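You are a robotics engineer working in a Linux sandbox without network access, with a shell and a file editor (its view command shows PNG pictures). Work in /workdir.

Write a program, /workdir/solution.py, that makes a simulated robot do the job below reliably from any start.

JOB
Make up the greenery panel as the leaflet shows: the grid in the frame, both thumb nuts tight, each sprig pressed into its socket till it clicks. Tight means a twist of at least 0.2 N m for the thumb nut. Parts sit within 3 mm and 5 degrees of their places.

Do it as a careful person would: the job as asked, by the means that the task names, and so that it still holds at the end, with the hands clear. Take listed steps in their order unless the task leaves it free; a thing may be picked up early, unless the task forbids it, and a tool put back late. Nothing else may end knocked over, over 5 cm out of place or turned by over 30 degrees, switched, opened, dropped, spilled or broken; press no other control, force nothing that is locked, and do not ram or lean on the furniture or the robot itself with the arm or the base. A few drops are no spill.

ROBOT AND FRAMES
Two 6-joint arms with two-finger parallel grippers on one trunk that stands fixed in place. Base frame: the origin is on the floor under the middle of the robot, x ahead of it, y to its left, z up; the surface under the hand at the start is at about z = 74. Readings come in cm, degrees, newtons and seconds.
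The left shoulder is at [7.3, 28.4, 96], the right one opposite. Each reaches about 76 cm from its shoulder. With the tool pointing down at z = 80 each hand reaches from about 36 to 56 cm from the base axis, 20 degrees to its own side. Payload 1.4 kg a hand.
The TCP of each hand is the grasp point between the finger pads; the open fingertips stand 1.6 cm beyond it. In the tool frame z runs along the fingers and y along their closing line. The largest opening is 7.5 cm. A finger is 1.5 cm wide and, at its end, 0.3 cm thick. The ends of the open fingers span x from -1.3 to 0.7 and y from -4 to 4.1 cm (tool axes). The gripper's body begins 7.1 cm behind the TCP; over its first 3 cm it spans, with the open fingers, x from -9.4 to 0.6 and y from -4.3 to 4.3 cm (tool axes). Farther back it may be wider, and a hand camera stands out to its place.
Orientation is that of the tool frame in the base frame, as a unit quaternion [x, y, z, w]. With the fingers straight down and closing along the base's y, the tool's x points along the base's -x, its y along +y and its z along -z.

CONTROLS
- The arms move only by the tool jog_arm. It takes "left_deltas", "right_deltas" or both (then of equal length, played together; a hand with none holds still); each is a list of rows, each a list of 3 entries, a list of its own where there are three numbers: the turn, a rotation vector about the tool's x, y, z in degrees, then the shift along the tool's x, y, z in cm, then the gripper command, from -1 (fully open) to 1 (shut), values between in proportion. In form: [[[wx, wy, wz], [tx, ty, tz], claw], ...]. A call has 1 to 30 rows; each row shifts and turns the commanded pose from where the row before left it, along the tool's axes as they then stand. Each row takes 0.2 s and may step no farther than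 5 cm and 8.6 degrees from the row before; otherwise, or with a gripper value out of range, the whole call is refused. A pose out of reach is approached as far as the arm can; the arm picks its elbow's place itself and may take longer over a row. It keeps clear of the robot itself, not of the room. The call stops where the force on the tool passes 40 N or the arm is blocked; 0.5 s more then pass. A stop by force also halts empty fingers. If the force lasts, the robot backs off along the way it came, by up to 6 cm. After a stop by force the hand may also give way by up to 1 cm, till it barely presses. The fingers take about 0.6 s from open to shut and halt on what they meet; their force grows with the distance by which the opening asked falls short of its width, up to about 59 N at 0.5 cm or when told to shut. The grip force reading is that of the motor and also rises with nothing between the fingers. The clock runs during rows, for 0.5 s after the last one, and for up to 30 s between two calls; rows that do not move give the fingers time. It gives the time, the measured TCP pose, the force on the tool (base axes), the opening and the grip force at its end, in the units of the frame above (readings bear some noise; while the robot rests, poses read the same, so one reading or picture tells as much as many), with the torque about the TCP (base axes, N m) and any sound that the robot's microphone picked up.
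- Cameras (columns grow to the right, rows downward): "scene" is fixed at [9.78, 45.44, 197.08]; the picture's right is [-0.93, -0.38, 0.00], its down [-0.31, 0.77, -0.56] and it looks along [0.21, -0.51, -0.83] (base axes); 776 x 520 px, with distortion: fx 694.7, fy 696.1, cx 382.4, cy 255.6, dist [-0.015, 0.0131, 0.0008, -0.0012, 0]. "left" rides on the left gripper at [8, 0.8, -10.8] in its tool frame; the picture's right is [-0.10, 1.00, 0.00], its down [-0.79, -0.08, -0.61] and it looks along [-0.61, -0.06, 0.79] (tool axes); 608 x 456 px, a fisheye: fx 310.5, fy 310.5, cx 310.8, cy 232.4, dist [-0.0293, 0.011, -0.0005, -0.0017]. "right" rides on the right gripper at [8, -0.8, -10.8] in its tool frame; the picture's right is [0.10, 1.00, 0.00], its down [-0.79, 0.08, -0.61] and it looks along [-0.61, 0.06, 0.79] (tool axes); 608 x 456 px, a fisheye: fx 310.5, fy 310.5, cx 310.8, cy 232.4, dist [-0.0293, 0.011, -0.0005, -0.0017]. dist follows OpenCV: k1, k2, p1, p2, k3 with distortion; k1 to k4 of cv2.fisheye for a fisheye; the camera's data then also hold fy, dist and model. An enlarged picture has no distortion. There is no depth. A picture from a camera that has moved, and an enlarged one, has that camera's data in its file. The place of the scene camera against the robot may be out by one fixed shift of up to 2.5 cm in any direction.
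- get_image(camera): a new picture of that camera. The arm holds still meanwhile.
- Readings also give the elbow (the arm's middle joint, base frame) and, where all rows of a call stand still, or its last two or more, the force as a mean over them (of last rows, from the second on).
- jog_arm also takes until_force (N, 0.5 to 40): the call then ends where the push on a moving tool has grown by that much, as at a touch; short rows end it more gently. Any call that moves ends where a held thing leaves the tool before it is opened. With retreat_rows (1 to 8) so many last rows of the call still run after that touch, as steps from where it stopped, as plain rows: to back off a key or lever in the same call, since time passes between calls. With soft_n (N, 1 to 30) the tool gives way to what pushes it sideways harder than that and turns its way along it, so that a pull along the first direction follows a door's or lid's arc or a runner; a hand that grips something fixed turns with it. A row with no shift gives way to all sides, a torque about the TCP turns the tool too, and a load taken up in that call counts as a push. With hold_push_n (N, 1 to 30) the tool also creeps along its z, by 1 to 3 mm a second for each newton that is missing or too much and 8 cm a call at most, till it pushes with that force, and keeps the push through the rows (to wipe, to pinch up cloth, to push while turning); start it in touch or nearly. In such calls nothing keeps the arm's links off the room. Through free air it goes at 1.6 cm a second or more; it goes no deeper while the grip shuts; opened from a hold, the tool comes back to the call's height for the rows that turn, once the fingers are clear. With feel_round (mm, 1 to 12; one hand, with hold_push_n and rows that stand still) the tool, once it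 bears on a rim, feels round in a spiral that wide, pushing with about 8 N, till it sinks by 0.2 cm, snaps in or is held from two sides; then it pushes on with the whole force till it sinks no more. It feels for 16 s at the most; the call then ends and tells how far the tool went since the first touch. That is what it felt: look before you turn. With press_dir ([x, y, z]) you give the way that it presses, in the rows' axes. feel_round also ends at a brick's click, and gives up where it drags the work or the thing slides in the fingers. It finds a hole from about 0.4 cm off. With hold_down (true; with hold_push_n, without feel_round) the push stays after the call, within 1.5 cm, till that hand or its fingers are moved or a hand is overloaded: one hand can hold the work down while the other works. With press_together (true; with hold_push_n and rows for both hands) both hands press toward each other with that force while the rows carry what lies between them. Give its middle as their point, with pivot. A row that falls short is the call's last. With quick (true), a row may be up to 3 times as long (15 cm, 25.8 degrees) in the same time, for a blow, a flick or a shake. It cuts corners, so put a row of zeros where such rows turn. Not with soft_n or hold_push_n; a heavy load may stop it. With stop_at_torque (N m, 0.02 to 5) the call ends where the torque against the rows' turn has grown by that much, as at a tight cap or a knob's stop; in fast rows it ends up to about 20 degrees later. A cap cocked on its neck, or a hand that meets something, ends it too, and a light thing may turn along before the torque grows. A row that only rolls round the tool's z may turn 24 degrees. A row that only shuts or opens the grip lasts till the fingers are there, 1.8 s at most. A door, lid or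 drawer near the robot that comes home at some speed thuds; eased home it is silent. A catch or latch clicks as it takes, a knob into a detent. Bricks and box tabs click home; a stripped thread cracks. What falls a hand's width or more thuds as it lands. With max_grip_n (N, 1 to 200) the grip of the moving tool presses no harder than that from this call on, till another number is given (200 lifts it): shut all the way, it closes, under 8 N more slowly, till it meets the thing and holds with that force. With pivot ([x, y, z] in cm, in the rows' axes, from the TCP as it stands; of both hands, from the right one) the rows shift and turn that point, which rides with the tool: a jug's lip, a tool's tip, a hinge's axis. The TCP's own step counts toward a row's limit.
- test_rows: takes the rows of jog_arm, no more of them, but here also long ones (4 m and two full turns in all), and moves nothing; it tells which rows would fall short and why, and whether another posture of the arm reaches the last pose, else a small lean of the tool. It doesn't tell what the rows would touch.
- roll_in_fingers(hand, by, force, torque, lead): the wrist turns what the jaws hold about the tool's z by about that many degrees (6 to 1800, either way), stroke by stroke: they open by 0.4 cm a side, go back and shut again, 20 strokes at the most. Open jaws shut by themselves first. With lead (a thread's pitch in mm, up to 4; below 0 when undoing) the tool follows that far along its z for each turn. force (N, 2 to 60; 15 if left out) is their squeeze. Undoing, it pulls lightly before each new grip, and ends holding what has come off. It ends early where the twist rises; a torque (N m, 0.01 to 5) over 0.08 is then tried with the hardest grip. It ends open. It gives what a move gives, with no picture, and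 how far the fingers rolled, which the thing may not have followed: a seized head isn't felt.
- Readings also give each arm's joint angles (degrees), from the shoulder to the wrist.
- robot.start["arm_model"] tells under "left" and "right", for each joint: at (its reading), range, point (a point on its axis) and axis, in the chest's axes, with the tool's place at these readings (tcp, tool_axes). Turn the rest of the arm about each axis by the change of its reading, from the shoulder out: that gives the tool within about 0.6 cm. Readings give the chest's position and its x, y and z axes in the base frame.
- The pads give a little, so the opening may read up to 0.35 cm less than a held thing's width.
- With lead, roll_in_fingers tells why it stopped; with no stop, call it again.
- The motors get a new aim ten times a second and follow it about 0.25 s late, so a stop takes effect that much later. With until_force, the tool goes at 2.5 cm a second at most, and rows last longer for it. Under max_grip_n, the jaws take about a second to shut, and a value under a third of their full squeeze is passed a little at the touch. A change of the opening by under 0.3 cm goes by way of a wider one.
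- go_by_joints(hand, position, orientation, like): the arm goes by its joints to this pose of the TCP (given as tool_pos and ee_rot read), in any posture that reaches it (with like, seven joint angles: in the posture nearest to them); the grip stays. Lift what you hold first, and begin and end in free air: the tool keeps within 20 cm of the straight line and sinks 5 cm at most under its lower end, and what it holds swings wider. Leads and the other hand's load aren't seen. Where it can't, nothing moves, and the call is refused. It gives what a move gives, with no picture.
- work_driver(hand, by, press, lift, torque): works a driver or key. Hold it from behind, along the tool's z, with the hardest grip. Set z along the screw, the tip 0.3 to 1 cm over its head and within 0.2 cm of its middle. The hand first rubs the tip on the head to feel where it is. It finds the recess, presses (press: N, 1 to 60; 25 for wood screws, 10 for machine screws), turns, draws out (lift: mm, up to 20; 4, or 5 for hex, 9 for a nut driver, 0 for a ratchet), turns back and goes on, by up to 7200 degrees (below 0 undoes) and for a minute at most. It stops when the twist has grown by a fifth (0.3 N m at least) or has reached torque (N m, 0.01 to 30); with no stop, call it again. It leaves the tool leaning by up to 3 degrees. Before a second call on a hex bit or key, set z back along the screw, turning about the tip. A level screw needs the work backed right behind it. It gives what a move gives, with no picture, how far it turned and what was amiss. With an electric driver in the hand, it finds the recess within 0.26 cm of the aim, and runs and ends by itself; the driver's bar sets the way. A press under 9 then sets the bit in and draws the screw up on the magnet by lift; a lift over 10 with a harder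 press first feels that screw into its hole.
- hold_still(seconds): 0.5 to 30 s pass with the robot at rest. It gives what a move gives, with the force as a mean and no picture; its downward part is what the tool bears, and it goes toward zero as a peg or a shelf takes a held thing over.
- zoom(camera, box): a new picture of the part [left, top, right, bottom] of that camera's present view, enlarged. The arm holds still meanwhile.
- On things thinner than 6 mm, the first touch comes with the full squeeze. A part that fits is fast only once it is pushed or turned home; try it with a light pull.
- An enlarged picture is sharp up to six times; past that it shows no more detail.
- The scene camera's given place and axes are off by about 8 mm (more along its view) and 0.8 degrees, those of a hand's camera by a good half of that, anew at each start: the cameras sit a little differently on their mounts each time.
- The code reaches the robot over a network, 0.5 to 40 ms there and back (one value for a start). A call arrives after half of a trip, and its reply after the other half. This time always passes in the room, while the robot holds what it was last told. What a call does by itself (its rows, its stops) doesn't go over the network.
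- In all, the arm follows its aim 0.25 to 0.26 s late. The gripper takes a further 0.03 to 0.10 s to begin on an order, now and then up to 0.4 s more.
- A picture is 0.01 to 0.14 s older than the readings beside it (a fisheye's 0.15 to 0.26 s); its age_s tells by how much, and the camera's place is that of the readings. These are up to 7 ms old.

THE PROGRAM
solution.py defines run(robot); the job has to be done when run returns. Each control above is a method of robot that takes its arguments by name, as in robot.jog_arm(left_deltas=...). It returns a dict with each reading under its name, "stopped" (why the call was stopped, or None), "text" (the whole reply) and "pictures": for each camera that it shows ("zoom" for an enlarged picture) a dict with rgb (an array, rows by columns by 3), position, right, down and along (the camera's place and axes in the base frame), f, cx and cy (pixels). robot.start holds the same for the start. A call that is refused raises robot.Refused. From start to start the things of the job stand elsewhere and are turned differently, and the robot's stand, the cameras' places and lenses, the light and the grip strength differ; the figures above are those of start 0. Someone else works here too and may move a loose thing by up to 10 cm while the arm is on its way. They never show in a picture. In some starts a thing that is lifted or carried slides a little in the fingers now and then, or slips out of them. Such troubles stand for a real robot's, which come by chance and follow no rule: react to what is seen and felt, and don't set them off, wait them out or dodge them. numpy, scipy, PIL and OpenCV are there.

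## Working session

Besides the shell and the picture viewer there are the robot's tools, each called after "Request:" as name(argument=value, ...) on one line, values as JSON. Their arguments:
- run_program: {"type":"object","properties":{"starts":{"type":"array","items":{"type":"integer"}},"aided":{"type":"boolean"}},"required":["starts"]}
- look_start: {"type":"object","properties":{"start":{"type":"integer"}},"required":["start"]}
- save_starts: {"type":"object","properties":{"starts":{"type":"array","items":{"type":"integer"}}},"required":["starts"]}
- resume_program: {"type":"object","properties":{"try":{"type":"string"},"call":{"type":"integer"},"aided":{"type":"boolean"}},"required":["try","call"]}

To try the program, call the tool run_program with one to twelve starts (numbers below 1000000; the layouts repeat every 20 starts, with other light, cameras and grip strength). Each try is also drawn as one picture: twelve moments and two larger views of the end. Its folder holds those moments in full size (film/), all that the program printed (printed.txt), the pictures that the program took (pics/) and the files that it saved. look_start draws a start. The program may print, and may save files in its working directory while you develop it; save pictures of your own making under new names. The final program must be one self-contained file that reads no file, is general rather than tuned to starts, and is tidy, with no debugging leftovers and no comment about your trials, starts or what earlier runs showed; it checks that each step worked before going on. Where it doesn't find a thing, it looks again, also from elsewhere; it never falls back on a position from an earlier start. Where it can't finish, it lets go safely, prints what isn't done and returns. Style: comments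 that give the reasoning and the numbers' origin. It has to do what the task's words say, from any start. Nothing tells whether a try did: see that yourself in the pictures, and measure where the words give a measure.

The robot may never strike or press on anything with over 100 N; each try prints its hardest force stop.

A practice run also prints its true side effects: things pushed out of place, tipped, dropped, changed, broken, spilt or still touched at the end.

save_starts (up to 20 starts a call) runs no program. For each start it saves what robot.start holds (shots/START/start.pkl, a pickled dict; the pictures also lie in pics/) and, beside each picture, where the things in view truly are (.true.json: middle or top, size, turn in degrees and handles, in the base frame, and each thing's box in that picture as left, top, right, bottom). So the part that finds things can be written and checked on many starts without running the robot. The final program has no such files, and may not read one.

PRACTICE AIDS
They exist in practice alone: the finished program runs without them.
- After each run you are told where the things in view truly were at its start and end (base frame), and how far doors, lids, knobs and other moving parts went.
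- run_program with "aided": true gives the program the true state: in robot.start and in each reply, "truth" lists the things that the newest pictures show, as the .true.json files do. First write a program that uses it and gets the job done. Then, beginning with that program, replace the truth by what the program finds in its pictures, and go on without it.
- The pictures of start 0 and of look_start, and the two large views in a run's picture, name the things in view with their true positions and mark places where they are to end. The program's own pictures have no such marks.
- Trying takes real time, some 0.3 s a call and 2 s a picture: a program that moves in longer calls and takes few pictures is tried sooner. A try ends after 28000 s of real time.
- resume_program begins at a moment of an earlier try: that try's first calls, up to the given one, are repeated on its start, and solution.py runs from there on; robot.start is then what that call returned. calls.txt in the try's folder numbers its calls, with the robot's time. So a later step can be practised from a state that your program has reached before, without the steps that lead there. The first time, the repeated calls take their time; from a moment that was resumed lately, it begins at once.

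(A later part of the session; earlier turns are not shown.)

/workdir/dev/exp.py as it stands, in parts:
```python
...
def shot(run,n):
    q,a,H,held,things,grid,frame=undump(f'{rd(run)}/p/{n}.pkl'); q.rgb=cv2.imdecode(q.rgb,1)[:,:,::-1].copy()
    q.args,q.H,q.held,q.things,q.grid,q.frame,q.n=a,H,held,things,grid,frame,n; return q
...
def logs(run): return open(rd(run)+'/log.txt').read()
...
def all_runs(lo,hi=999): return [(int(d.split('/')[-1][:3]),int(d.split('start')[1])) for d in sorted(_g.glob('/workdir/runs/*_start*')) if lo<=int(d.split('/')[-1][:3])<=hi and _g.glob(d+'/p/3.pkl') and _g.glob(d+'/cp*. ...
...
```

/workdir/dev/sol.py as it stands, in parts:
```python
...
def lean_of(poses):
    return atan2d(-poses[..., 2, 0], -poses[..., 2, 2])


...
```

```bash
cd /workdir && sed -n '/== thumb nut 1/,$p' runs/050_start170/log.txt | cut -c1-130 | grep -v "^study\|look$\|^take\|relaxed" | awk '/zoom$/{z=$1; next} {print z, $0; z=""}' | head -120
```

```text
 == thumb nut 1 148.6 40.9
#126 located thumb nut [30.36  1.3  75.24] [0. 0. 1.] 0.96
 plan 0.51 left [ 0.21 -0.    0.98]
#132 gap 2.37 [ 0.04 -0.05  0.77]
#136  inhand 53 0.9 [-0.03 -0.24  0.   -0.03  0.01 -0.12]
 DROP [6.09 5.51 7.23]
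 TROUBLE dropped on purpose
 == thumb nut 1 197.5 40.9
#163 MOVED [43.15 -1.55 75.4 ] [46.15 -1.55 76.3 ]
 plan 0.18 left [ 0.21 -0.    0.98]
#180 located thumb nut [46.32 -1.15 75.76] [ 0.26 -0.1  -0.96] 0.96
 plan 16.73 left [ 0.1  -0.   -0.99]
#189 gap 2.37 [ 0.09 -0.    1.01]
#192  inhand 24 0.53 [0.14 5.66 0.   0.21 0.05 0.04]
  inhand 25 0.54 [-0.03 -3.29  0.    0.32 -0.01  0.05]
  inhand 29 0.52 [-0.03 -2.9   0.    0.25  0.01  0.15]
  inhand 29 0.45 [ 0.03  8.75  0.    0.17 -0.01 -0.12]
  inhand 27 0.54 [-0.04  3.67  0.    0.11  0.02 -0.01]
  inhand 26 0.5 [ -0.01 -10.16   0.     0.1    0.01   0.02]
  inhand 23 0.45 [ 0.02  6.63  0.    0.08 -0.01  0.11]
  inhand 22 0.34 [-0.   -1.77  0.    0.11  0.02 -0.  ]
  inhand 11 0.2 [0.01 9.32 0.   0.21 0.04 0.15]
  inhand 28 0.62 [-0.02 10.24  0.    0.29  0.03  0.05]
  inhand 22 0.39 [ 0.06 10.05  0.    0.01  0.    0.17]
  inhand 24 0.4 [ 0.06 -0.71  0.    0.21  0.04  0.05]
  inhand 21 0.47 [-0.02 11.01  0.    0.35 -0.   -0.02]
  inhand 43 0.83 [ 0.26 10.28  0.    0.26  0.03  0.13]
  inhand 46 0.85 [ 0.22 -3.49  0.    0.22  0.02  0.21]
  inhand 49 0.86 [  0.12 -16.94   0.     0.2    0.02   0.26]
  inhand 53 0.83 [  0.01 -27.42   0.     0.17   0.01   0.35]
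  inhand 17 0.29 [-0.01  1.75  0.    0.31 -0.03  0.13]
  inhand 20 0.36 [-0.01 -4.55  0.    0.26 -0.03  0.23]
  inhand 33 0.52 [-0.   12.06  0.    0.47 -0.02 -0.07]
  inhand 34 0.54 [ 0.01  0.4   0.    0.51 -0.01 -0.16]
  inhand 21 0.47 [-0.02  5.24  0.    0.3   0.02  0.04]
  inhand 26 0.6 [ 0.03  4.42  0.    0.16 -0.04  0.03]
  inhand 22 0.45 [ 0.04 -6.92  0.    0.24  0.   -0.03]
  inhand 32 0.65 [ 0.01 -0.34  0.    0.37  0.    0.14]
  OTHER 49 0.86 7.39
 lay 65.98 [34.   13.   75.38] [-0.47 -0.81 -0.34]
   STOP 193 stopped in row 12 (left hand): the held thing left the tool; the commanded pose is now the measured one
 TROUBLE what the left hand held has slipped out
 == thumb nut 1 276.3 40.9
#216 MOVED [37.38  9.12 75.4 ] [41.88  3.62 76.3 ]
 plan 34.69 right [ 0.74 -0.    0.67]
#248 located thumb nut [41.64  3.89 76.48] [-0.44 -0.7   0.57] 0.51
 plan 27.71 right [-0.21 -0.    0.98]
#252 FELT [ 0.03 -0.73  0.51] [-0.9, -0.3, 1.5] True
#273 located thumb nut [42.12  4.1  76.34] [ 1.   -0.03  0.08] 0.49
 plan 46.99 right [ 0.91 -0.   -0.41]
#277 FELT [ 0.06 -0.92  0.64] [-0.5, -1.5, 2.9] True
#298 located thumb nut [41.67  4.27 76.43] [-0.45 -0.66  0.6 ] 0.53
 plan 33.27 left [ 0.21 -0.    0.98]
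#317 located thumb nut [41.62  4.18 76.61] [-0.85 -0.07  0.52] 0.53
 plan 30.02 left [-0.41 -0.    0.91]
#321 FELT [ 0.08 -0.13  0.18] [-0.2, 0.2, 1.2] False
#323 FELT [ 0.08 -0.09  0.06] [-1.4, -2.3, 6.5] False
 gap 2.22 [0.07 0.16 0.89]
   STOP 326 stopped in row 5 (left hand): the held thing left the tool; the commanded pose is now the measured one
 TROUBLE what the left hand held has slipped out
 == thumb nut 1 503.3 454.7
#358 located thumb nut [41.83  4.58 76.27] [-0.06  0.95 -0.3 ] 0.71
 plan 25.92 right [ 0.5  -0.   -0.87]
#391 located thumb nut [41.81  4.56 76.2 ] [-0.05  0.97 -0.26] 0.75
 plan 27.35 right [ 0.5  -0.   -0.87]
#395 FELT [-0.02  0.34  0.5 ] [3.8, -0.6, 6.6] False
#414 located thumb nut [41.57  4.76 76.24] [-0.03  0.97 -0.23] 0.73
 plan 49.81 right [ 0.5  -0.   -0.87]
#418 FELT [0.61 0.13 0.73] [-4.0, -1.7, 1.3] True
#438 located thumb nut [41.62  4.74 76.2 ] [-0.02  0.96 -0.28] 0.81
 plan 52.97 right [ 0.5  -0.   -0.87]
#442 FELT [0.19 0.27 0.55] [5.6, -1.7, 6.3] False
#461 located thumb nut [41.59  4.7  76.28] [-0.02  0.95 -0.33] 0.83
 plan 49.03 left [-0.98 -0.   -0.21]
#481 located thumb nut [41.61  4.61 76.35] [-0.02  0.98 -0.22] 0.65
 plan 43.49 left [-1. -0.  0.]
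#485 FELT [ 0.13 -0.12  0.16] [5.3, -1.8, 5.2] False
#487 FELT [ 0.12 -0.12  0.13] [4.1, -1.8, 7.9] False
 gap 2.41 [ 0.12 -0.08  1.01]
#491  inhand 52 0.79 [-0.01 -5.23  0.   -0.04  0.01  0.13]
 lay 16.45 [48.   17.   75.25] [0.5  0.87 0.  ]
 FELT [-0.05  0.08 -0.14] [-2.7, 0.4, 0.6] False
  relax [ 0.25 -0.49 -0.31 -0.21 -0.13  0.32]
#522 located thumb nut [48.48 16.84 75.09] [ 0.5   0.86 -0.02] 0.9
 plan 10.34 left [ 0.91 -0.    0.41]
#528 gap 2.26 [0.04 0.05 1.08]
#531  inhand 29 0.58 [-0.02 -0.35  0.   -0.08  0.   -0.04]
  inhand 14 0.22 [-0.01 17.85  0.    0.27 -0.01 -0.03]
  inhand 13 0.2 [-0.    5.36  0.    0.22  0.01  0.07]
  inhand 12 0.19 [ 0.   -5.13  0.    0.15 -0.02  0.17]
  inhand 13 0.25 [-0.01 -3.51  0.   -0.    0.    0.1 ]
  inhand 8 0.19 [ 0.01 -0.62  0.   -0.03  0.01  0.02]
  inhand 17 0.28 [-0.01  7.03  0.    0.07 -0.03  0.12]
  inhand 11 0.26 [ 0.01  0.33  0.    0.05 -0.02  0.01]
  inhand 12 0.29 [  0.03 -12.23   0.     0.    -0.01   0.1 ]
  inhand 12 0.24 [ 0.   -2.39  0.    0.01 -0.03 -0.04]
  inhand 17 0.26 [ 0.07  3.99  0.    0.12 -0.03 -0.01]
  inhand 33 0.65 [ 0.18  6.83  0.   -0.13 -0.02 -0.16]
  inhand 34 0.68 [ 0.15 -6.37  0.   -0.1  -0.02 -0.23]
  inhand 32 0.64 [ 0.01 -1.52  0.   -0.13 -0.   -0.02]
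  inhand 33 0.65 [  0.01 -14.79   0.    -0.13  -0.01   0.03]
  inhand 16 0.25 [ 0.   -5.27  0.    0.13  0.01  0.19]
  inhand 12 0.28 [-0.04 10.85  0.   -0.02 -0.04 -0.11]
  inhand 13 0.31 [ 0.02 -0.96  0.   -0.03 -0.01  0.01]
  inhand 19 0.32 [-0.03  9.77  0.    0.06 -0.08  0.12]
  inhand 15 0.27 [-0.11 -2.47  0.    0.1  -0.12  0.03]
  inhand 8 0.19 [-0.08 -2.94  0.   -0.02 -0.02  0.01]
  inhand 20 0.32 [ 0.04 16.17  0.    0.1  -0.02  0.07]
  inhand 19 0.3 [ 0.04  2.06  0.    0.1  -0.    0.07]
  inhand 17 0.27 [  0.01 -12.13   0.     0.04  -0.     0.13]
  inhand 10 0.18 [ 0.02 -7.17  0.    0.32  0.02  0.19]
  OTHER 34 0.68 21.02
#534  inhand 35 0.7 [ 0.06 -1.21  0.    0.06  0.01 -0.04]
  inhand 13 0.28 [ 0.06 -1.57  0.    0.03 -0.04 -0.01]
  inhand 15 0.3 [-0.01  3.68  0.    0.07  0.    0.05]
  inhand 17 0.26 [-0.01 10.48  0.    0.41  0.01  0.17]
  inhand 18 0.28 [0.   0.59 0.   0.38 0.01 0.27]
  inhand 11 0.22 [0.01 2.59 0.   0.23 0.01 0.17]
  inhand 13 0.3 [ 0.   -3.55  0.    0.22  0.03  0.33]
  inhand 11 0.22 [ 0.01  3.64  0.    0.23 -0.02  0.07]
```

```bash
cd /workdir && for s in 171 172 147 173; do echo "### $s"; cut -c1-130 runs/050_start$s/log.txt | grep -v "^study\|look$\|^take\|relaxed" | awk '/zoom$/{z=$1; next} {print z, $0; z=""}' | grep -B13 "TROUBLE [^d]"; done
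```

```text
### 171
  inhand 20 0.4 [ -0.03 -11.56   0.    -0.3    0.03  -0.26]
  inhand 14 0.29 [-0.    5.2   0.   -0.32 -0.01 -0.09]
  inhand 15 0.25 [ 0.    4.69  0.    0.12  0.01 -0.14]
  inhand 18 0.31 [ 0.    1.84  0.   -0.11  0.03  0.09]
  inhand 20 0.37 [ 0.01 -9.28  0.   -0.21  0.02  0.23]
  inhand 46 0.78 [-0.09 17.95  0.   -0.13 -0.07 -0.05]
  inhand 47 0.81 [-0.01  4.84  0.   -0.07 -0.08 -0.05]
  OTHER 50 0.86 11.91
  grid 120 0.56 [-0.    0.01 -0.05 -0.06  0.03  0.01]
  stud 0 0.0 [0. 0. 0.]
  sunk [0.02 0.09 0.17] [-1.4, -0.8, 5.5]
  relax [ 0.53 -2.49 -0.48 -0.92 -0.17  0.59]
  felt [-0.15  0.5  -0.51] [0.2, 0.3, 0.8]
 TROUBLE the nut went down beside its stud
### 172
#349  inhand 40 0.93 [-0.11 -0.4   0.    0.04 -0.   -0.04]
  grid 94 0.54 [ 0.    0.05  0.02 -0.   -0.08  0.03]
  stud 0 0.0 [0. 0. 0.]
  sunk [-0.03 -0.09  0.05] [-2.5, 1.4, 9.3]
  relax [ 0.73 -0.15  0.27 -0.22 -0.1   0.19]
  felt [ 0.85  0.38 -0.12] [-3.1, 0.5, 1.6]
  RIM 0.05
#362  inhand 41 0.95 [-0.11 -0.62  0.    0.05 -0.   -0.06]
  grid 91 0.51 [ 0.01  0.03  0.04 -0.06 -0.08  0.02]
  stud 0 0.0 [0. 0. 0.]
  sunk [ 0.02 -0.04  0.07] [-2.9, 0.0, 5.9]
  relax [-0.06  0.27  0.3  -0.28  0.13  0.37]
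  felt [-0.75 -0.38 -0.89] [0.7, 0.0, 0.0]
 TROUBLE the nut went down beside its stud
### 147
  relax [-0.58 -3.85  1.1  -1.47  0.19  0.5 ]
  felt [ 0.13 -0.23  0.17] [-4.7, -3.4, 3.5]
  RIM 0.03
#502  inhand 41 0.95 [-0.09 -0.76  0.    0.01  0.   -0.02]
  grid 86 0.48 [-0.    0.05 -0.01  0.1  -0.03  0.05]
  stud 0 0.0 [0. 0. 0.]
  sunk [ 0.04 -0.08 -0.07] [0.3, 5.7, 6.4]
  relax [-0.41 -2.56  0.97 -0.96  0.08  0.74]
  felt [ 0.23  0.41 -0.04] [4.7, 1.9, 4.1]
  RIM -0.07
#521  inhand 41 0.95 [-0.09 -0.16  0.    0.02  0.   -0.03]
  grid 110 0.52 [ 0.02  0.06  0.26 -0.01  0.12  0.04]
  stud 0 0.0 [0. 0. 0.]
 TROUBLE the thumb nut has turned in the fingers
### 173
  inhand 16 0.25 [ 0.02 -2.11  0.    0.14  0.08  0.11]
  inhand 13 0.29 [ 0.07 -7.29  0.    0.08  0.07  0.01]
  inhand 17 0.25 [-0.01 15.9   0.    0.13 -0.    0.17]
  inhand 16 0.24 [-0.02  4.14  0.    0.15 -0.    0.21]
  inhand 16 0.23 [-0.   -9.57  0.    0.16 -0.    0.2 ]
  inhand 11 0.2 [-0.    4.47  0.   -0.24 -0.   -0.  ]
  OTHER 36 0.68 0.01
 lay 3.55 [35.76  1.41 75.58] [-0.17  0.3   0.94]
 FELT [0.12 0.12 0.04] [-1.7, -0.5, -0.3] False
  relax [-0.04  1.31  0.71  0.55 -0.02  0.01]
#201 located thumb nut [35.91  1.63 75.41] [0. 0. 1.] 0.94
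 plan 0.04 right [ 0.21 -0.    0.98]
#208 gap 2.34 [ 0.12 -0.05  0.86]
 TROUBLE a thumb nut slipped out of the fingers
```

```bash
cd /workdir && F='grep -v "^study\|look$\|^take\|relax\|^ inhand\|^ grid"'; f(){ cut -c1-130 runs/050_start$1/log.txt | grep -v "^study\|look$\|^take\|relax\|^ inhand\|^ grid\|^ turned" | awk '/zoom$/{z=$1; next} {print z, $0; z=""}'; }; f 170 | sed -n '/#522/,$p'; for s in 171 172 147; do echo "### $s"; f $s | grep -B24 "TROUBLE [^d]" | grep -A30 "located" | tail -24 | grep -v "sunk\|felt\|RIM\|stud 0"; done; awk '$1>=208 && $1<=213' runs/050_start173/trace.txt | cut -c1-170
```

```text
#522 located thumb nut [48.48 16.84 75.09] [ 0.5   0.86 -0.02] 0.9
 plan 10.34 left [ 0.91 -0.    0.41]
#528 gap 2.26 [0.04 0.05 1.08]
#531  OTHER 34 0.68 21.02
#534  OTHER 35 0.7 0.11
  stud 34 0.81 [-0.04 -0.02  0.  ]
  sunk [ 0.27 -0.13 -0.1 ] [2.5, -1.3, 7.2]
  felt [ 1.19 -0.69 -0.94] [0.2, -0.4, -0.3]
 TROUBLE the nut went down beside its stud
 lay 0.78 [48.  17.  75.4] [-0.  0.  1.]
 FELT [ 0.07 -0.01  0.03] [-0.4, 0.5, 1.9] False
 == thumb nut 1 874.5 731.1
#590 located thumb nut [48.14 17.12 75.46] [0. 0. 1.] 0.91
 plan 0.0 left [ 0.21 -0.    0.98]
#597 gap 2.37 [ 0.13 -0.06  0.8 ]
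#600  OTHER 62 0.97 0.3
   STOP 601 stopped in row 1 (left hand): the held thing left the tool; the commanded pose is now the measured one
 TROUBLE what the left hand held has slipped out
 == thumb nut 1 925.7 731.1
#634 located thumb nut [47.5  15.71 75.23] [-0.74 -0.55  0.39] 0.9
 plan 4.56 left [-0.41 -0.    0.91]
#641 gap 2.26 [0.26 0.02 1.  ]
#646  OTHER 50 0.88 13.52
#649  OTHER 39 0.93 14.26
  stud 0 0.0 [0. 0. 0.]
  sunk [-0.07 -0.13 -0.02] [-3.6, 2.3, 7.8]
  felt [ 0.08 -0.04 -0.03] [-4.0, 0.0, 4.9]
  RIM -0.02
#669  OTHER 41 1.0 15.15
  stud 0 0.0 [0. 0. 0.]
  sunk [ 0.04 -0.08 -0.05] [4.1, 1.8, 5.5]
  felt [ 0.39 -0.51 -0.76] [0.5, 0.2, 0.0]
 TROUBLE the nut went down beside its stud
 lay 0.74 [48.  17.  75.4] [0. 0. 1.]
 FELT [-0.01  0.02 -0.  ] [-1.2, 0.4, 0.2] False
 == drawing back 1060.3 731.1
### 171
#135 located thumb nut [ 25.59 -14.24  75.42] [0. 0. 1.] 0.99
 plan 0.02 right [ 0.21 -0.    0.98]
#141 gap 2.38 [0.15 0.01 0.93]
#144 DROP [-9.    3.15  7.05]
 TROUBLE dropped on purpose
 == thumb nut 1 20.6 218.5
#182 located thumb nut [ 51.62 -18.42  76.09] [-0.55  0.69  0.47] 0.8
 plan 3.32 right [-0.41 -0.    0.91]
#188 gap 2.32 [ 0.09 -0.05  0.8 ]
#196  OTHER 50 0.86 11.91
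 TROUBLE the nut went down beside its stud
### 172
#273 located thumb nut [ 34.77 -22.02  75.36] [0. 0. 1.] 0.93
 plan 1.11 right [ 0.21 -0.    0.98]
#279 gap 2.35 [0.1  0.01 0.84]
#282 DROP [ 1.81 -2.44  7.38]
 TROUBLE dropped on purpose
 == thumb nut 2 20.5 491.9
#320 located thumb nut [ 49.36 -24.63  75.96] [-0.53  0.85 -0.  ] 0.76
 plan 8.64 right [-0.67 -0.    0.74]
#330 gap 2.3 [ 0.03 -0.08  0.9 ]
#337  stud 1 0.02 [ 0.04 -0.06  0.  ]
 TROUBLE the nut went down beside its stud
### 147
#412 located thumb nut [ 63.62 -10.99  75.35] [0. 0. 1.] 0.91
 plan 2.08 right [ 0.59 -0.    0.81]
#418 gap 2.38 [ 0.16 -0.01  0.94]
#421 DROP [2.71 0.62 7.05]
 TROUBLE dropped on purpose
 == thumb nut 2 231.1 661.7
#449 MOVED [49.51 -4.99 75.4 ] [47.01 -5.49 76.3 ]
 plan 0.0 right [ 0.21 -0.    0.98]
#466 located thumb nut [47.14 -5.34 76.05] [-0.99 -0.12  0.04] 0.83
 plan 4.28 right [-0.59 -0.    0.81]
#474 gap 2.22 [ 0.41 -0.07  0.82]
 TROUBLE the thumb nut has turned in the fingers
209 312.6 r 2 [0. 0. 0.] [0. 0. 0.] -> [35.96, 2.76, 76.82] [-0.9, -0.1, 1.5] [-0.03, 0.0, -0.01] 2.34 False False
210 314.1 r 5 [0. 0. 0.] [-0.62 -0.   -2.93] -> [35.83, 2.62, 79.53] [0.4, 0.9, -0.9] [0.03, -0.03, 0.01] 1.6 False False
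211 315.2 r 16 [0. 0. 0.] [0.63 0.01 2.95] -> [35.9, 2.71, 79.53] [-0.7, -0.8, -0.9] [-0.02, -0.03, 0.03] 0.0 True False
212 316.1 r 1 [0. 0. 0.] [0. 0. 0.] -> [35.9, 2.72, 79.53] [-0.4, 0.4, -1.2] [0.02, -0.01, 0.04] 3.63 False False
213 317.1 r 2 [ 0. -0. -0.] [-0.56  0.08 -2.43] -> [35.86, 2.7, 81.81] [1.5, 1.4, -1.3] [0.02, -0.01, -0.02] 3.63 False False
```

```bash
cd /workdir/dev && cat t34.py
```

```text
from exp import *
import collections
rows=[];cnt=collections.Counter()
for run in all_runs(45):
    L=logs(run).splitlines(); step='';z=None;k=0
    for i,l in enumerate(L):
        if l.startswith('=='): step=l; k=0
        m=re.match(r'  #(\d+) zoom',l)
        if m: z=int(m[1])
        m=re.match(r' sunk \[(.*?)\]',l)
        if m:
            nut='nut' in step; s=vec(m[1]); nxt=[x for x in L[i+1:i+6] if not x.startswith('  ')]+['','']
            f=vec(re.match(r' felt \[(.*?)\]',nxt[0])[1]) if nxt[0].startswith(' felt') else None
            rim=f is not None and nxt[1].startswith(' RIM')
            res='rim' if rim else 'felt' if f is not None else 'ok'
            cnt[nut,min(k,2),res]+=1
            if nut and k==0:
                p=shot(run,z); d=unit((apply(p.arm.T@p.H,ZERO)-p.T[:3,3])*[1,1,0]); c=np.cross(UP,d)
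                e=s if f is None else f
                rows.append((run,z,res,p.arm.hand,e@d,e@c,s[2],p.arm.gap,lean_of(p.arm.T)))
                if res!='ok': print(run,z,res,p.arm.hand,f'along {e@d:.2f} across {e@c:.2f} h {s[2]:.2f} gap {p.arm.gap} lean {lean_of(p.arm.T):.0f}')
            k+=1
for k in sorted(cnt): print(k,cnt[k])
a=np.array([r[4:] for r in rows if r[2]=='ok']); print(a.mean(0),a.std(0))
pickle.dump(rows,open('/tmp/t34.pkl','wb'))
```

```bash
cd /workdir/dev && cat > t50.py <<'EOF'
from exp import *
import collections
cnt=collections.defaultdict(collections.Counter)
for run in all_runs(38):
    L=[l for l in logs(run).splitlines() if 'relax' not in l]; step='';z=None;k=0
    for i,l in enumerate(L):
        if l.startswith('=='): step=l
        if l.startswith('gap'): k=0
        m=re.match(r'  #(\d+) zoom',l)
        if m: z=int(m[1])
        if l.startswith(' sunk') and 'nut' in step:
            if k==0:
                rest=[x for x in L[i+1:] if x.startswith((' felt',' RIM','started','TROUBLE'))]
                j=next(n for n,x in enumerate(rest+['TROUBLE']) if x.startswith(('started','TROUBLE')))
                res='FAIL' if j==len(rest) or rest[j].startswith('TROUBLE') else 'ok' if j==0 else 'felt' if j==1 else 'rim'
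                try: p=shot(run,z)
                except Exception: continue
                cnt[int(round(lean_of(p.arm.T)/12))*12][res]+=1
            k+=1
for k in sorted(cnt): print(k,dict(cnt[k]))
EOF
timeout 500 python3 t50.py
```

```text
-48 {'FAIL': 1}
-36 {'FAIL': 3, 'felt': 1, 'rim': 2, 'ok': 2}
-24 {'FAIL': 1}
-12 {'felt': 1}
0 {'FAIL': 7, 'ok': 2, 'rim': 2}
12 {'FAIL': 15, 'ok': 126, 'rim': 13, 'felt': 11}
24 {'felt': 3, 'ok': 7, 'rim': 1}
36 {'FAIL': 2, 'ok': 12, 'rim': 5}
48 {'FAIL': 2, 'ok': 5, 'felt': 1}
60 {'felt': 1, 'ok': 1}
```

```bash
cd /workdir; ls; ls dev | tail -80; wc -l src/*; cat dev/ed.py; cat dev/final.py
```

```text
dev
pics
runs
shots
solution.py
src
start0
view
e4.py
e5.py
e6.py
e7.py
e8.py
e9.py
ed.py
errm.py
exp.py
final.py
final_046.py
final_047.py
final_049.py
gridfit.py
hooks.py
lay.py
lg.sh
mem.py
mont.py
path.py
peek.py
sol.py
src_034
src_038b
src_040
src_042
src_043
src_044
src_045
sum.sh
t1.py
t10.py
t11.py
t12.py
t13.py
t14.py
t2.py
t20.py
t21.py
t22.py
t23.py
t24.py
t26.py
t27.py
t28.py
t29.py
t3.py
t30.py
t31.py
t32.py
t33.py
t34.py
t35.py
t36.py
t37.py
t38.py
t39.py
t4.py
t40.py
t41.py
t42.py
t43.py
t44.py
t45.py
t46.py
t47.py
t48.py
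t49.py
t5.py
t50.py
t6.py
t7.py
t8.py
t8v.py
t9.py
util.py
v.py
w.py
z.py
z2.py
    16 src/00_doc.py
   119 src/10_core.py
    46 src/20_parts.py
   113 src/30_kin.py
   164 src/40_pic.py
   392 src/50_fit.py
   274 src/60_arm.py
   191 src/70_world.py
   196 src/80_cell.py
   471 src/85_handle.py
   413 src/90_job.py
  2395 total
def sub(f,*pairs):
    s=open('/workdir/src/'+f.removesuffix('.py')+'.py').read()
    for a,b in zip(pairs[::2],pairs[1::2]):
        assert a in s,(f,a); s=s.replace(a,b)
    open('/workdir/src/'+f.removesuffix('.py')+'.py','w').write(s)
def between(f,a,b,new):
    s=open('/workdir/src/'+f.removesuffix('.py')+'.py').read(); i=s.index(a); j=s.index(b,i) if b else len(s)
    open('/workdir/src/'+f.removesuffix('.py')+'.py','w').write(s[:i]+new+s[j:])
"""builds the final /workdir/solution.py from src"""
import glob,re,ast,sys
s=''.join(open(f).read() for f in sorted(glob.glob('/workdir/src/*.py')))
s=''.join(l for l in s.splitlines(True) if not re.match(r'\s*(log|log_path|log_heads|checkpoint)\(',l))
s=re.sub(r'\n{4,}','\n\n\n',s).rstrip()+'\n'
t=ast.parse(s)
names=[n.id for n in ast.walk(t) if isinstance(n,ast.Name) and isinstance(n.ctx,ast.Load)]+[n.attr for n in ast.walk(t) if isinstance(n,ast.Attribute) and isinstance(n.ctx,ast.Load)]
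for n in ast.walk(t):
    if isinstance(n,(ast.FunctionDef,ast.ClassDef)) and n.name not in names and n.name not in('run','__init__'): print('unused def',n.name)
    if isinstance(n,ast.alias) and (n.asname or n.name) not in names: print('unused import',n.name)
    if isinstance(n,ast.Attribute) and isinstance(n.ctx,ast.Store) and n.attr not in names: print('unused attr',n.attr)
    if isinstance(n,ast.Name) and isinstance(n.ctx,ast.Store) and n.id not in names and n.id!='_': print('unused name',n.id)
    if isinstance(n,ast.FunctionDef):
        loads={m.id for m in ast.walk(n) if isinstance(m,ast.Name) and isinstance(m.ctx,ast.Load)}
        for m in ast.walk(n):
            if isinstance(m,ast.Name) and isinstance(m.ctx,ast.Store) and m.id not in loads and m.id!='_': print('unused local',n.name,m.id)
        for a in n.args.args:
            if a.arg not in loads and a.arg not in('self','points','eye'): print('unused arg',n.name,a.arg)
for i,l in enumerate(s.splitlines(),1):
    if len(l)>120: print('long',i,len(l),l.strip()[:70])
if re.search(r'\blog\(',re.sub(r'np.log\(|log\([RB]','',s)): print('LOG LEFT')
open('/workdir/solution.py','w').write(s); print(len(s.splitlines()),'lines')
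```

```bash
cd /workdir; cat src/90_job.py
```

```text
# ---------------------------------------------------------------------------
# The job
# ---------------------------------------------------------------------------

GRID_MANNER = Manner(PINCH, 3.0, 4.0, (0,), range(0, 50, 10), 0)
GRID_POINTS = lattice(np.linspace(-12.7, 12.7, 9), np.linspace(-8, 8, 6), [0])
TIGHT = 0.38                           # N m: the 0.2 asked, and what friction may add to the reading


def pinch(heading, lean, foot):
    """Poses in which the fingertips hold an upright round thing and end level with its point foot."""
    R = hand_axes(heading, lean)
    drop = np.maximum(0.7 * sind(lean), -0.45 * sind(lean)) + 0.6 * cosd(lean)
    return pose(R, foot + np.multiply.outer(drop, UP) - R @ PINCH)


class Job(Handler):
    def __init__(self, robot):
        super().__init__(robot)
        self.studied, self.nuts, self.due = set(), {}, {}
        self.layer = None          # the arm that is calibrated on the frame and lays the grid
        self.mishaps = (Trouble, robot.Refused, ValueError)     # the last from a fit with nothing to go by

    def steps(self):
        """The leaflet's steps in their order."""
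        yield "finding the parts", self.survey
        yield "the grid in the frame", self.seat_grid
        for number in range(NUT.count):
            yield f"{NUT.name} {number + 1}", partial(self.fasten, number)
        for kind in PLANTING:
            for number in range(kind.count):
                yield f"{kind.name} {number + 1}", partial(self.plant, kind, number)
        yield "the last check", self.look_over

    def do(self):
        steps = list(self.steps())
        while steps and self.attempt(*steps[0], 6):
            del steps[0]
            checkpoint(self, len(steps))
        if self.busy:
            self.attempt("drawing back", partial(self.rest, self.busy), 3)
        print("Not done: " + ", ".join(name for name, _ in steps) if steps else "The panel is made up.")

    def attempt(self, name, step, times):
        for _ in range(times):
            try:
                log('==', name, self.arms[0].reply['time_s'], self.arms[1].reply['time_s'])
                step()
                return True
            except self.mishaps as trouble:
                print(f"{name}: {trouble}")
                log('TROUBLE', trouble)
                self.let_go()
                self.doubt_grid()
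        return False

    def let_go(self):
        """Empty the hand safely after a step has gone wrong."""
        arm, thing = self.busy, self.held
        if thing:
            thing.fitted |= arm.clicked
        for _ in range(2):
            with suppress(*self.mishaps):
                if self.held and not thing.fitted:
                    self.check_grip()
                    self.lay_down()
        if arm and arm.claw == 1:
            with suppress(*self.mishaps):
                if arm.gap > 0.5:      # there is no better place for it than right below
                    arm.lower(raised(arm.T, TABLE + 2 - arm.T[2, 3]), 6)
            with suppress(*self.mishaps):
                self.release(arm, manner(thing.kind) if thing else GRID_MANNER._replace(opening=max(arm.gap + 1.2, 3)))
            if thing:
                self.lost, thing.axis = thing, UP
                thing.centre[2] = TABLE + thing.kind.height + thing.fitted * (FRAME_FLOOR + SOCKET_TOP - STEM_LENGTH)

    # -- The grid -----------------------------------------------------------

    def plan_grid(self, grid):
        """The arm, its pose on one of the grid's sockets, and the grid's pose in the frame."""
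        index, heading, lean = lattice(range(len(SOCKETS)), HEADINGS, GRID_MANNER.leans).T
        sockets = SOCKETS[index.astype(int)]
        poses = pinch(heading, lean, np.column_stack([sockets, np.full(len(index), BAR + 0.2)]))
        # Best is a grip at the middle, where the grid hangs level, with an eye to either side of the camera.
        awkward = lean / 15 + norm(sockets) / 2 + np.abs(cosd(heading))
        plans = []
        for arm, turn in itertools.product(self.arms, (0, 180)):
            seat = flat_pose(0, 0, turn, FRAME_FLOOR)
            cost = awkward + sum(self.cost(arm, T @ poses, GRID_MANNER.opening) for T in (grid, self.frame.T @ seat))
            plans.append((cost.min() + 2 * (arm is not self.layer), arm, poses[cost.argmin()], seat))
        cost, *plan = min(plans, key=lambda plan: plan[0])
        if np.isinf(cost):
            raise Trouble("the grid is out of reach")
        return plan

    def locate_grid(self, arm, near):
        """The grid's pose, looked for near a pose and then everywhere."""
        for look in (lambda: self.views(arm, near[:3, 3], 27, 2), self.look_round):
            for pic in look():
                fit = seek_panel(pic, Grid, [near] + [match_from_above(pic, Grid, TABLE + z) for z in (0, FRAME_RIM)])
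                if fit:
                    return fit.T
        raise Trouble("the grid is nowhere to be seen")

    def is_seated(self, grid):
        """Both eyes are round their studs and down on the back board; on a stud's top one is 1.8 cm higher."""
        eyes = np.abs(apply(inv(self.frame.T) @ grid, [[STUD_X, 0, 0], [-STUD_X, 0, 0]]))
        log('eyes', eyes.ravel())
        return bool(np.all(np.abs(eyes - [STUD_X, 0, FRAME_FLOOR]) < [0.7, 0.7, 0.45]))

    def seat_grid(self):
        for _ in range(4):
            self.loose_grid = self.locate_grid(self.layer or self.plan_grid(self.loose_grid)[0], self.loose_grid)
            if self.is_seated(self.loose_grid):
                self.grid = Panel(Grid, self.loose_grid, TABLE + FRAME_FLOOR)
                return
            arm, grip, seat = self.plan_grid(self.loose_grid)
            if arm is not self.layer:
                self.calibrate(self.views(arm, self.frame.T[:3, 3], 27, 4), self.frame)
                self.layer = arm
            if self.take_grid(arm, grip):
                self.lay_grid(arm, inv(grip), seat)
        raise Trouble("the grid does not go down over the studs")

    def take_grid(self, arm, grip):
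        arm.set_gap(GRID_MANNER.opening)
        self.travel(arm, raised(self.loose_grid @ grip, 5))
        for height in (1.8, 0):
            fit = fit_panel(arm.look(), Grid, self.loose_grid)
            if not fit:
                return False
            self.loose_grid = fit.T
            arm.settle(raised(fit.T @ grip, height))
        arm.shut(200)
        if arm.gap < SOCKET_RADIUS:
            raise Trouble("the fingers missed the grid")
        arm.move_by(3 * UP, 0.7)
        arm.pause()
        return True

    def lay_grid(self, arm, in_hand, seat):
        """Carry the held grid to the frame and lower its eyes over the studs."""

        def held(pics):
            fit = fit_near(pics, Grid, arm.T @ in_hand, (4, 4), 0.5, 0.5, (1.0, 0.6, 0.35, 0.2, 0.12))
            log('held', fit.count, fit.support, fit.x)
            if arm.gap < SOCKET_RADIUS or fit.support < 0.35:
                raise Trouble("the grid slipped in the fingers")
            return inv(arm.T) @ fit.T

        in_hand, frame = held([arm.look()]), self.frame.T
        try:
            self.draw_out(arm, apply(arm.T @ in_hand, GRID_POINTS))
            self.travel(arm, raised(frame @ seat @ inv(in_hand), 3.2), apply(in_hand, GRID_POINTS))
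            for attempt in range(8):
                zooms = [arm.zoom(apply(frame, [x, 0, STUD_TOP]), 3) for x in (STUD_X, -STUD_X)]
                in_hand = held([arm.look(), *zooms])
                # Two lines of sight fix the studs' place; their direction is known from the whole frame.
                fit = fit_near(zooms, Studs, self.frame.T, (0, 0.1), 0.3, 0, (0.7, 0.4, 0.2, 0.1))
                log('studs', fit.count, fit.support, fit.x)
                if fit.support > 0.3:
                    frame = fit.T
                home = frame @ seat @ inv(in_hand)
                arm.settle(raised(home, STUD_TOP - FRAME_FLOOR + 0.3), 0.06, 0.25)
                log('settled', rotvec((arm.T @ inv(home))[:3, :3]), (arm.T - home)[:3, 3])
                # Every other look only brings the eyes close over the studs.
                if attempt % 2 and arm.feel_down(raised(home, -0.2)) < 0.6:
                    break
        finally:
            self.loose_grid = arm.T @ in_hand
        log('left', (arm.T - home)[:3, 3], arm.value('wrist_force'), arm.reply['stopped'])
        self.release(arm, GRID_MANNER)

    def draw_out(self, arm, points):
        """Bring the held grid out from under the robot's base plate, by the shortest way that leaves it room."""
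        if self.room.top(points).max() >= PLATE_TOP:
            ways = lattice(range(-14, 15), range(-14, 15), [0])
            moved = points + ways[:, None]
            clash = np.maximum(self.skyline(moved, 0.5) - moved[..., 2], 0).max(1).reshape(29, 29)
            arm.move_by(ways[np.argmin(5 * ndimage.maximum_filter(clash, 3).ravel() + norm(ways))])

    def study(self, arm):
        """Calibrate an arm on the seated grid before it first works there."""
        if arm in self.studied:
            return
        grid = self.grid
        grid.shape = PlantedGrid([apply(inv(grid.T), sprig.centre) for sprig in self.planted])
        pics = list(self.views(arm, grid.T[:3, 3], 24, 4, (0, 15, 30)))
        if pics and self.planted and not self.studied:
            self.track_panel(pics)
        self.calibrate(pics, grid)
        for sprig in self.planted if pics else ():     # a head in its place scores 0.5 or more, a bare socket about 0
            if head_scores(pics, sprig.kind, sprig.centre[None], self.twins(sprig))[0] < 0.3:
                log('MISSING', sprig.kind.name, sprig.centre)
                self.lost, sprig.fitted = sprig, False
        self.sockets = [(apply(grid.T, [*xy, SOCKET_TOP - 0.6]), SOCKET_RADIUS + 0.1) for xy in SOCKETS]
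        self.studied.add(arm)

    def track_panel(self, pics):
        """Find the planted panel: a pull on a sprig can leave it shifted, or perched on one of its stops."""
        grid, ways = self.grid, lattice(np.linspace(-4, 4, 17), np.linspace(-4, 4, 17), [0, 0.5])
        best = sum(head_scores(pics, sprig.kind, sprig.centre + ways) for sprig in self.planted).argmax()
        fit = max((fit_near(pics, grid.shape, shift(way) @ grid.T, (3, 3), 2, 2, (1.5, 1.0, 0.6, 0.35, 0.2))
                   for way in (ZERO, ways[best])), key=lambda fit: fit.support)
        log('perch', fit.support, (fit.T - grid.T)[:3, 3], fit.x[:3], ways[best])
        if fit.support < 0.3:      # even among all the heads, a true fit has about 0.4
            raise Trouble("the panel is not where it lay")
        if np.any(np.abs(fit.T - grid.T)[:3, 3] > [0.8, 0.8, 0.35]):
            for thing in self.things:
                if thing.fitted:
                    thing.centre[:2] = apply(fit.T @ inv(grid.T), thing.centre)[:2]
            grid.rest = grid.rest @ inv(grid.T) @ fit.T

    def nearness(self, point):
        """How near a point of the grid, as it was seated, is to the right arm's side, where most parts lie."""
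        return -norm(apply(self.loose_grid, point) - shoulder("right"))

    def doubt_grid(self):
        """Have the seated grid measured anew: the frame has a little play between its stops."""
        if self.studied:
            self.grid, self.studied = Panel(Grid, self.grid.T, TABLE + FRAME_FLOOR), set()

    def on_grid(self, arm, zoom, point):
        """Where a point of the seated grid lies, as the hand's camera sees it now."""
        fit = fit_near([arm.look(), zoom], Grid, self.grid.T, (0.15, 0.3), 0.2, 0.06, (0.5, 0.3, 0.2, 0.12))
        log(' grid', fit.count, fit.support, fit.x)
        return apply(fit.T, point)

    # -- The nuts -----------------------------------------------------------

    def fasten(self, number):
        """Fit a nut. The stud farther from the parts gets the first choice of nuts."""
        x = sorted((STUD_X, -STUD_X), key=lambda x: self.nearness([x, 0, 0]))[number]
        if x not in self.nuts:
            self.nuts[x] = self.set_nut(x)
        self.tighten(x)
        self.doubt_grid()

    def set_nut(self, x):
        """Put a nut on a stud, where it sinks by 0.38 cm before its thread begins."""
        top = [x, 0, STUD_TOP - FRAME_FLOOR]
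        self.fetch(NUT, apply(self.grid.T, top))
        arm, nut = self.busy, self.held

        def find_stud(zoom, _):
            return pinpoint(zoom, Stud, self.on_grid(arm, zoom, top), 0.15, (0.3, 0.15, 0.1))

        stud = self.mate(apply(self.grid.T, top), find_stud, 0.24, SKID)
        if not self.is_mated(stud) or self.held_foot()[2] < stud[2] - 0.75:
            arm.move_by(2 * UP, 0.5)
            raise Trouble("the nut went down beside its stud")
        # Its thread is started while it is still pressed on; a loose nut is easily wiped off.
        turns = pose(about(2, np.arange(-8, -130, -8)), self.held_foot()) @ shift(-self.held_foot()) @ arm.T
        free = np.cumprod(self.cost(arm, turns, NUT_MANNER.opening) < 2.5).sum()
        arm.follow([arm.T, *turns[:free]], 4.5, 8.5)
        log('started', free, arm.value('wrist_force'), self.held_foot() - stud)
        self.release(arm, NUT_MANNER._replace(hover=0))
        nut.fitted, nut.axis, nut.centre = True, UP, stud + (EYE_TOP + NUT.height - top[2]) * UP
        return nut

    def stroke(self, arm, nut):
        """The hand poses of the longest clockwise stroke round a nut.

        At a lean of 12 degrees the wrist stays nearly over the nut; more lean reaches farther.
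        """
        offset, strokes = nut.centre - shoulder(arm.hand), [(-np.inf, [])]
        headings = atan2d(offset[1], offset[0]) + np.arange(104, -105, -8)
        for lean in (12, 0, 20, 28, 36):
            poses = pinch(headings, np.full(len(headings), lean), nut.centre - 0.4 * UP)
            runs, count = ndimage.label(self.cost(arm, raised(poses, 1), NUT_MANNER.opening, nut) < 2.5)
            strokes += [(np.sum(runs == run) - abs(lean - 12) / 4, poses[runs == run]) for run in range(1, count + 1)]
        return max(strokes, key=lambda stroke: stroke[0])[1]

    def tighten(self, x):
        """Run the nut down stroke by stroke (6.3 turns), then twist it tight in small steps."""
        nut = self.nuts[x]
        arm = max(self.arms, key=lambda arm: len(self.stroke(arm, nut)) * (1.5 if arm is self.busy else 1))
        self.study(arm)
        stroke = self.stroke(arm, nut)
        if len(stroke) < 6:
            raise Trouble("there is no room to turn the nut")
        log('stroke', len(stroke), stroke[0][:3, 2])

        def grip_afresh(force):
            arm.set_gap(NUT_MANNER.opening)
            arm.follow(stroke[norm((stroke - arm.T)[:, :3, 1]).argmin()::-1], 4.5, 8.5)
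            arm.settle(stroke[0], 0.2)
            arm.shut(force)
            if arm.gap < NUT.radius:
                self.nuts.pop(x).fitted = False
                raise Trouble("the nut is not on its stud")

        # In a wide turn the fingers stray by up to 1.5 cm, so that is made above the nut.
        if norm(arm.T[:3, 3] - nut.centre) > 2.5 or norm(rotvec((inv(arm.T) @ stroke)[:, :3, :3])).min() > 30:
            self.travel(arm, raised(stroke[0], 2.5))
        turned = 0
        while turned < 4500:
            grip_afresh(30)
            # The hand sinks with the nut, and at first presses it into its thread.
            sinking = np.linspace(0, 0.1, len(stroke) - 1) + 0.15 * (turned < 360)
            arm.follow(raised(stroke[1:], -sinking[:, None]), 4.5, 8.5, stop_at_torque=0.25)
            turned += 8 * (len(stroke) - 1)
            log(' turned', turned, arm.value('wrist_force'), arm.value('moment')[2], arm.gap, bool(arm.reply['stopped']))
            if arm.reply["stopped"] or turned > 2600:
                grip_afresh(200)
                if self.twist(arm, nut):
                    break
        else:
            raise Trouble("the nut does not get tight")
        self.release(arm, NUT_MANNER)
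        if turned < 2000 and not self.is_down(arm, x):
            raise Trouble("the nut is not down on the grid")

    def is_down(self, arm, x):
        """Whether a nut is seen to lie on its eye; at the start of its thread it is 0.63 cm higher."""
        zoom = arm.zoom(self.nuts[x].centre, 4)
        seat = shift(self.on_grid(arm, zoom, [x, 0, EYE_TOP + NUT.height]))
        fit = fit_near([zoom], Nut, seat, (1, 0), 0.01, 0.5, (0.6, 0.3, 0.2))
        log('nut', fit.support, fit.x)
        return fit.support > 0.35 and fit.x[5] < 0.45

    @staticmethod
    def twist(arm, nut):
        """Turn by 2 degrees at a time; True once the nut has twice in a row stood up to TIGHT."""
        step = pose(about(2, -2), nut.centre) @ shift(-nut.centre)
        torques = [0]
        for _ in range(18):
            arm.move(step @ arm.T)
            torques.append(arm.value("moment")[2])
            if min(torques[-2:]) > TIGHT:
                break
        log('twist', torques)
        return min(torques[-2:]) > TIGHT

    # -- The sprigs ---------------------------------------------------------

    def plant(self, kind, number):
        """Fit a sprig. The sockets farthest from the parts come first, so that none is later in the hand's way."""
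        self.due[sorted(((*xy, SOCKET_TOP) for xy in PLANTING[kind]), key=self.nearness)[number]] = kind
        self.make_good()

    def look_over(self):
        """See that every sprig is still in its socket, and fit again any that is not."""
        self.doubt_grid()
        self.study(self.busy or self.layer)
        self.make_good()

    def make_good(self):
        """End with a sprig fast in each socket that is due so far."""
        for _ in range(3):
            for arm in self.arms:
                for place in arm.pops:
                    self.secure(arm, place)
                    arm.pops = [other for other in arm.pops if other is not place]
            for top in self.due:
                if not self.sprig_in(top):
                    self.fill(top, self.due[top])
            if all(map(self.sprig_in, self.due)) and not any(arm.pops for arm in self.arms):
                return
        raise Trouble("a sprig keeps coming loose")

    def sprig_in(self, top):
        socket = apply(self.grid.T, top)
        return next((thing for thing in self.things if thing.fitted and norm((thing.centre - socket)[:2]) < 2), None)

    def secure(self, arm, place):
        """Find the sprig whose catch let go near a place: it has left its socket, or it clicks when pressed."""
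        tops = sorted(filter(self.sprig_in, self.due), key=lambda top: norm(apply(self.grid.T, top) - place))
        self.doubt_grid()
        self.study(arm)
        for top in tops[:4] if all(map(self.sprig_in, tops)) else ():
            sprig, socket = self.sprig_in(top), apply(self.grid.T, top)
            plan = self.plan(sprig, socket)
            log('SECURE', sprig.kind.name, sprig.centre, plan.cost)
            sprig.fitted = self.take(plan) and self.is_mated(socket)
            was_loose = not sprig.fitted or self.press(plan.arm, socket)
            log('SECURED', sprig.fitted, was_loose)
            if self.held:
                self.release(plan.arm, SPRIG_MANNER)
            if was_loose:
                self.lost = sprig
                break
        self.doubt_grid()

    def fill(self, top, kind):
        self.fetch(kind, apply(self.grid.T, top))
        arm = self.busy

        def find_socket(zoom, near):
            socket = pinpoint(zoom, Socket, near, 0.25, (0.5, 0.3, 0.15, 0.1))
            if socket is near and self.in_frame(self.held):
                raise Trouble("the panel has moved with the sprig that was lifted from it")
            return socket

        for skid in (SKID, 2 * SKID):      # a stem that misses mostly goes down behind the socket
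            if self.press(arm, self.mate(apply(self.grid.T, top), find_socket, 0.5, skid)):
                self.held.fitted = True
                self.release(arm, SPRIG_MANNER._replace(opening=5.2))
                return
            arm.move_by(3.5 * UP, 0.5)
        raise Trouble(f"the {kind.name} does not click")

    def press(self, arm, socket):
        """Press the held sprig home; True if it has clicked, which takes about 7 N, more if the stem rubs."""
        home = self.upright(arm.T[:3, :3], [*self.held_foot()[:2], socket[2] - STEM_LENGTH])
        arm.ease_down(raised(home, -0.6), 18)
        log(' press', (arm.T - home)[:3, 3], rotvec((inv(home) @ arm.T)[:3, :3]), int(lean_of(home)), arm.value('wrist_force'), arm.clicked, len(arm.strain))
        arm.relax()
        return arm.clicked


def run(robot):
    Job(robot).do()
```

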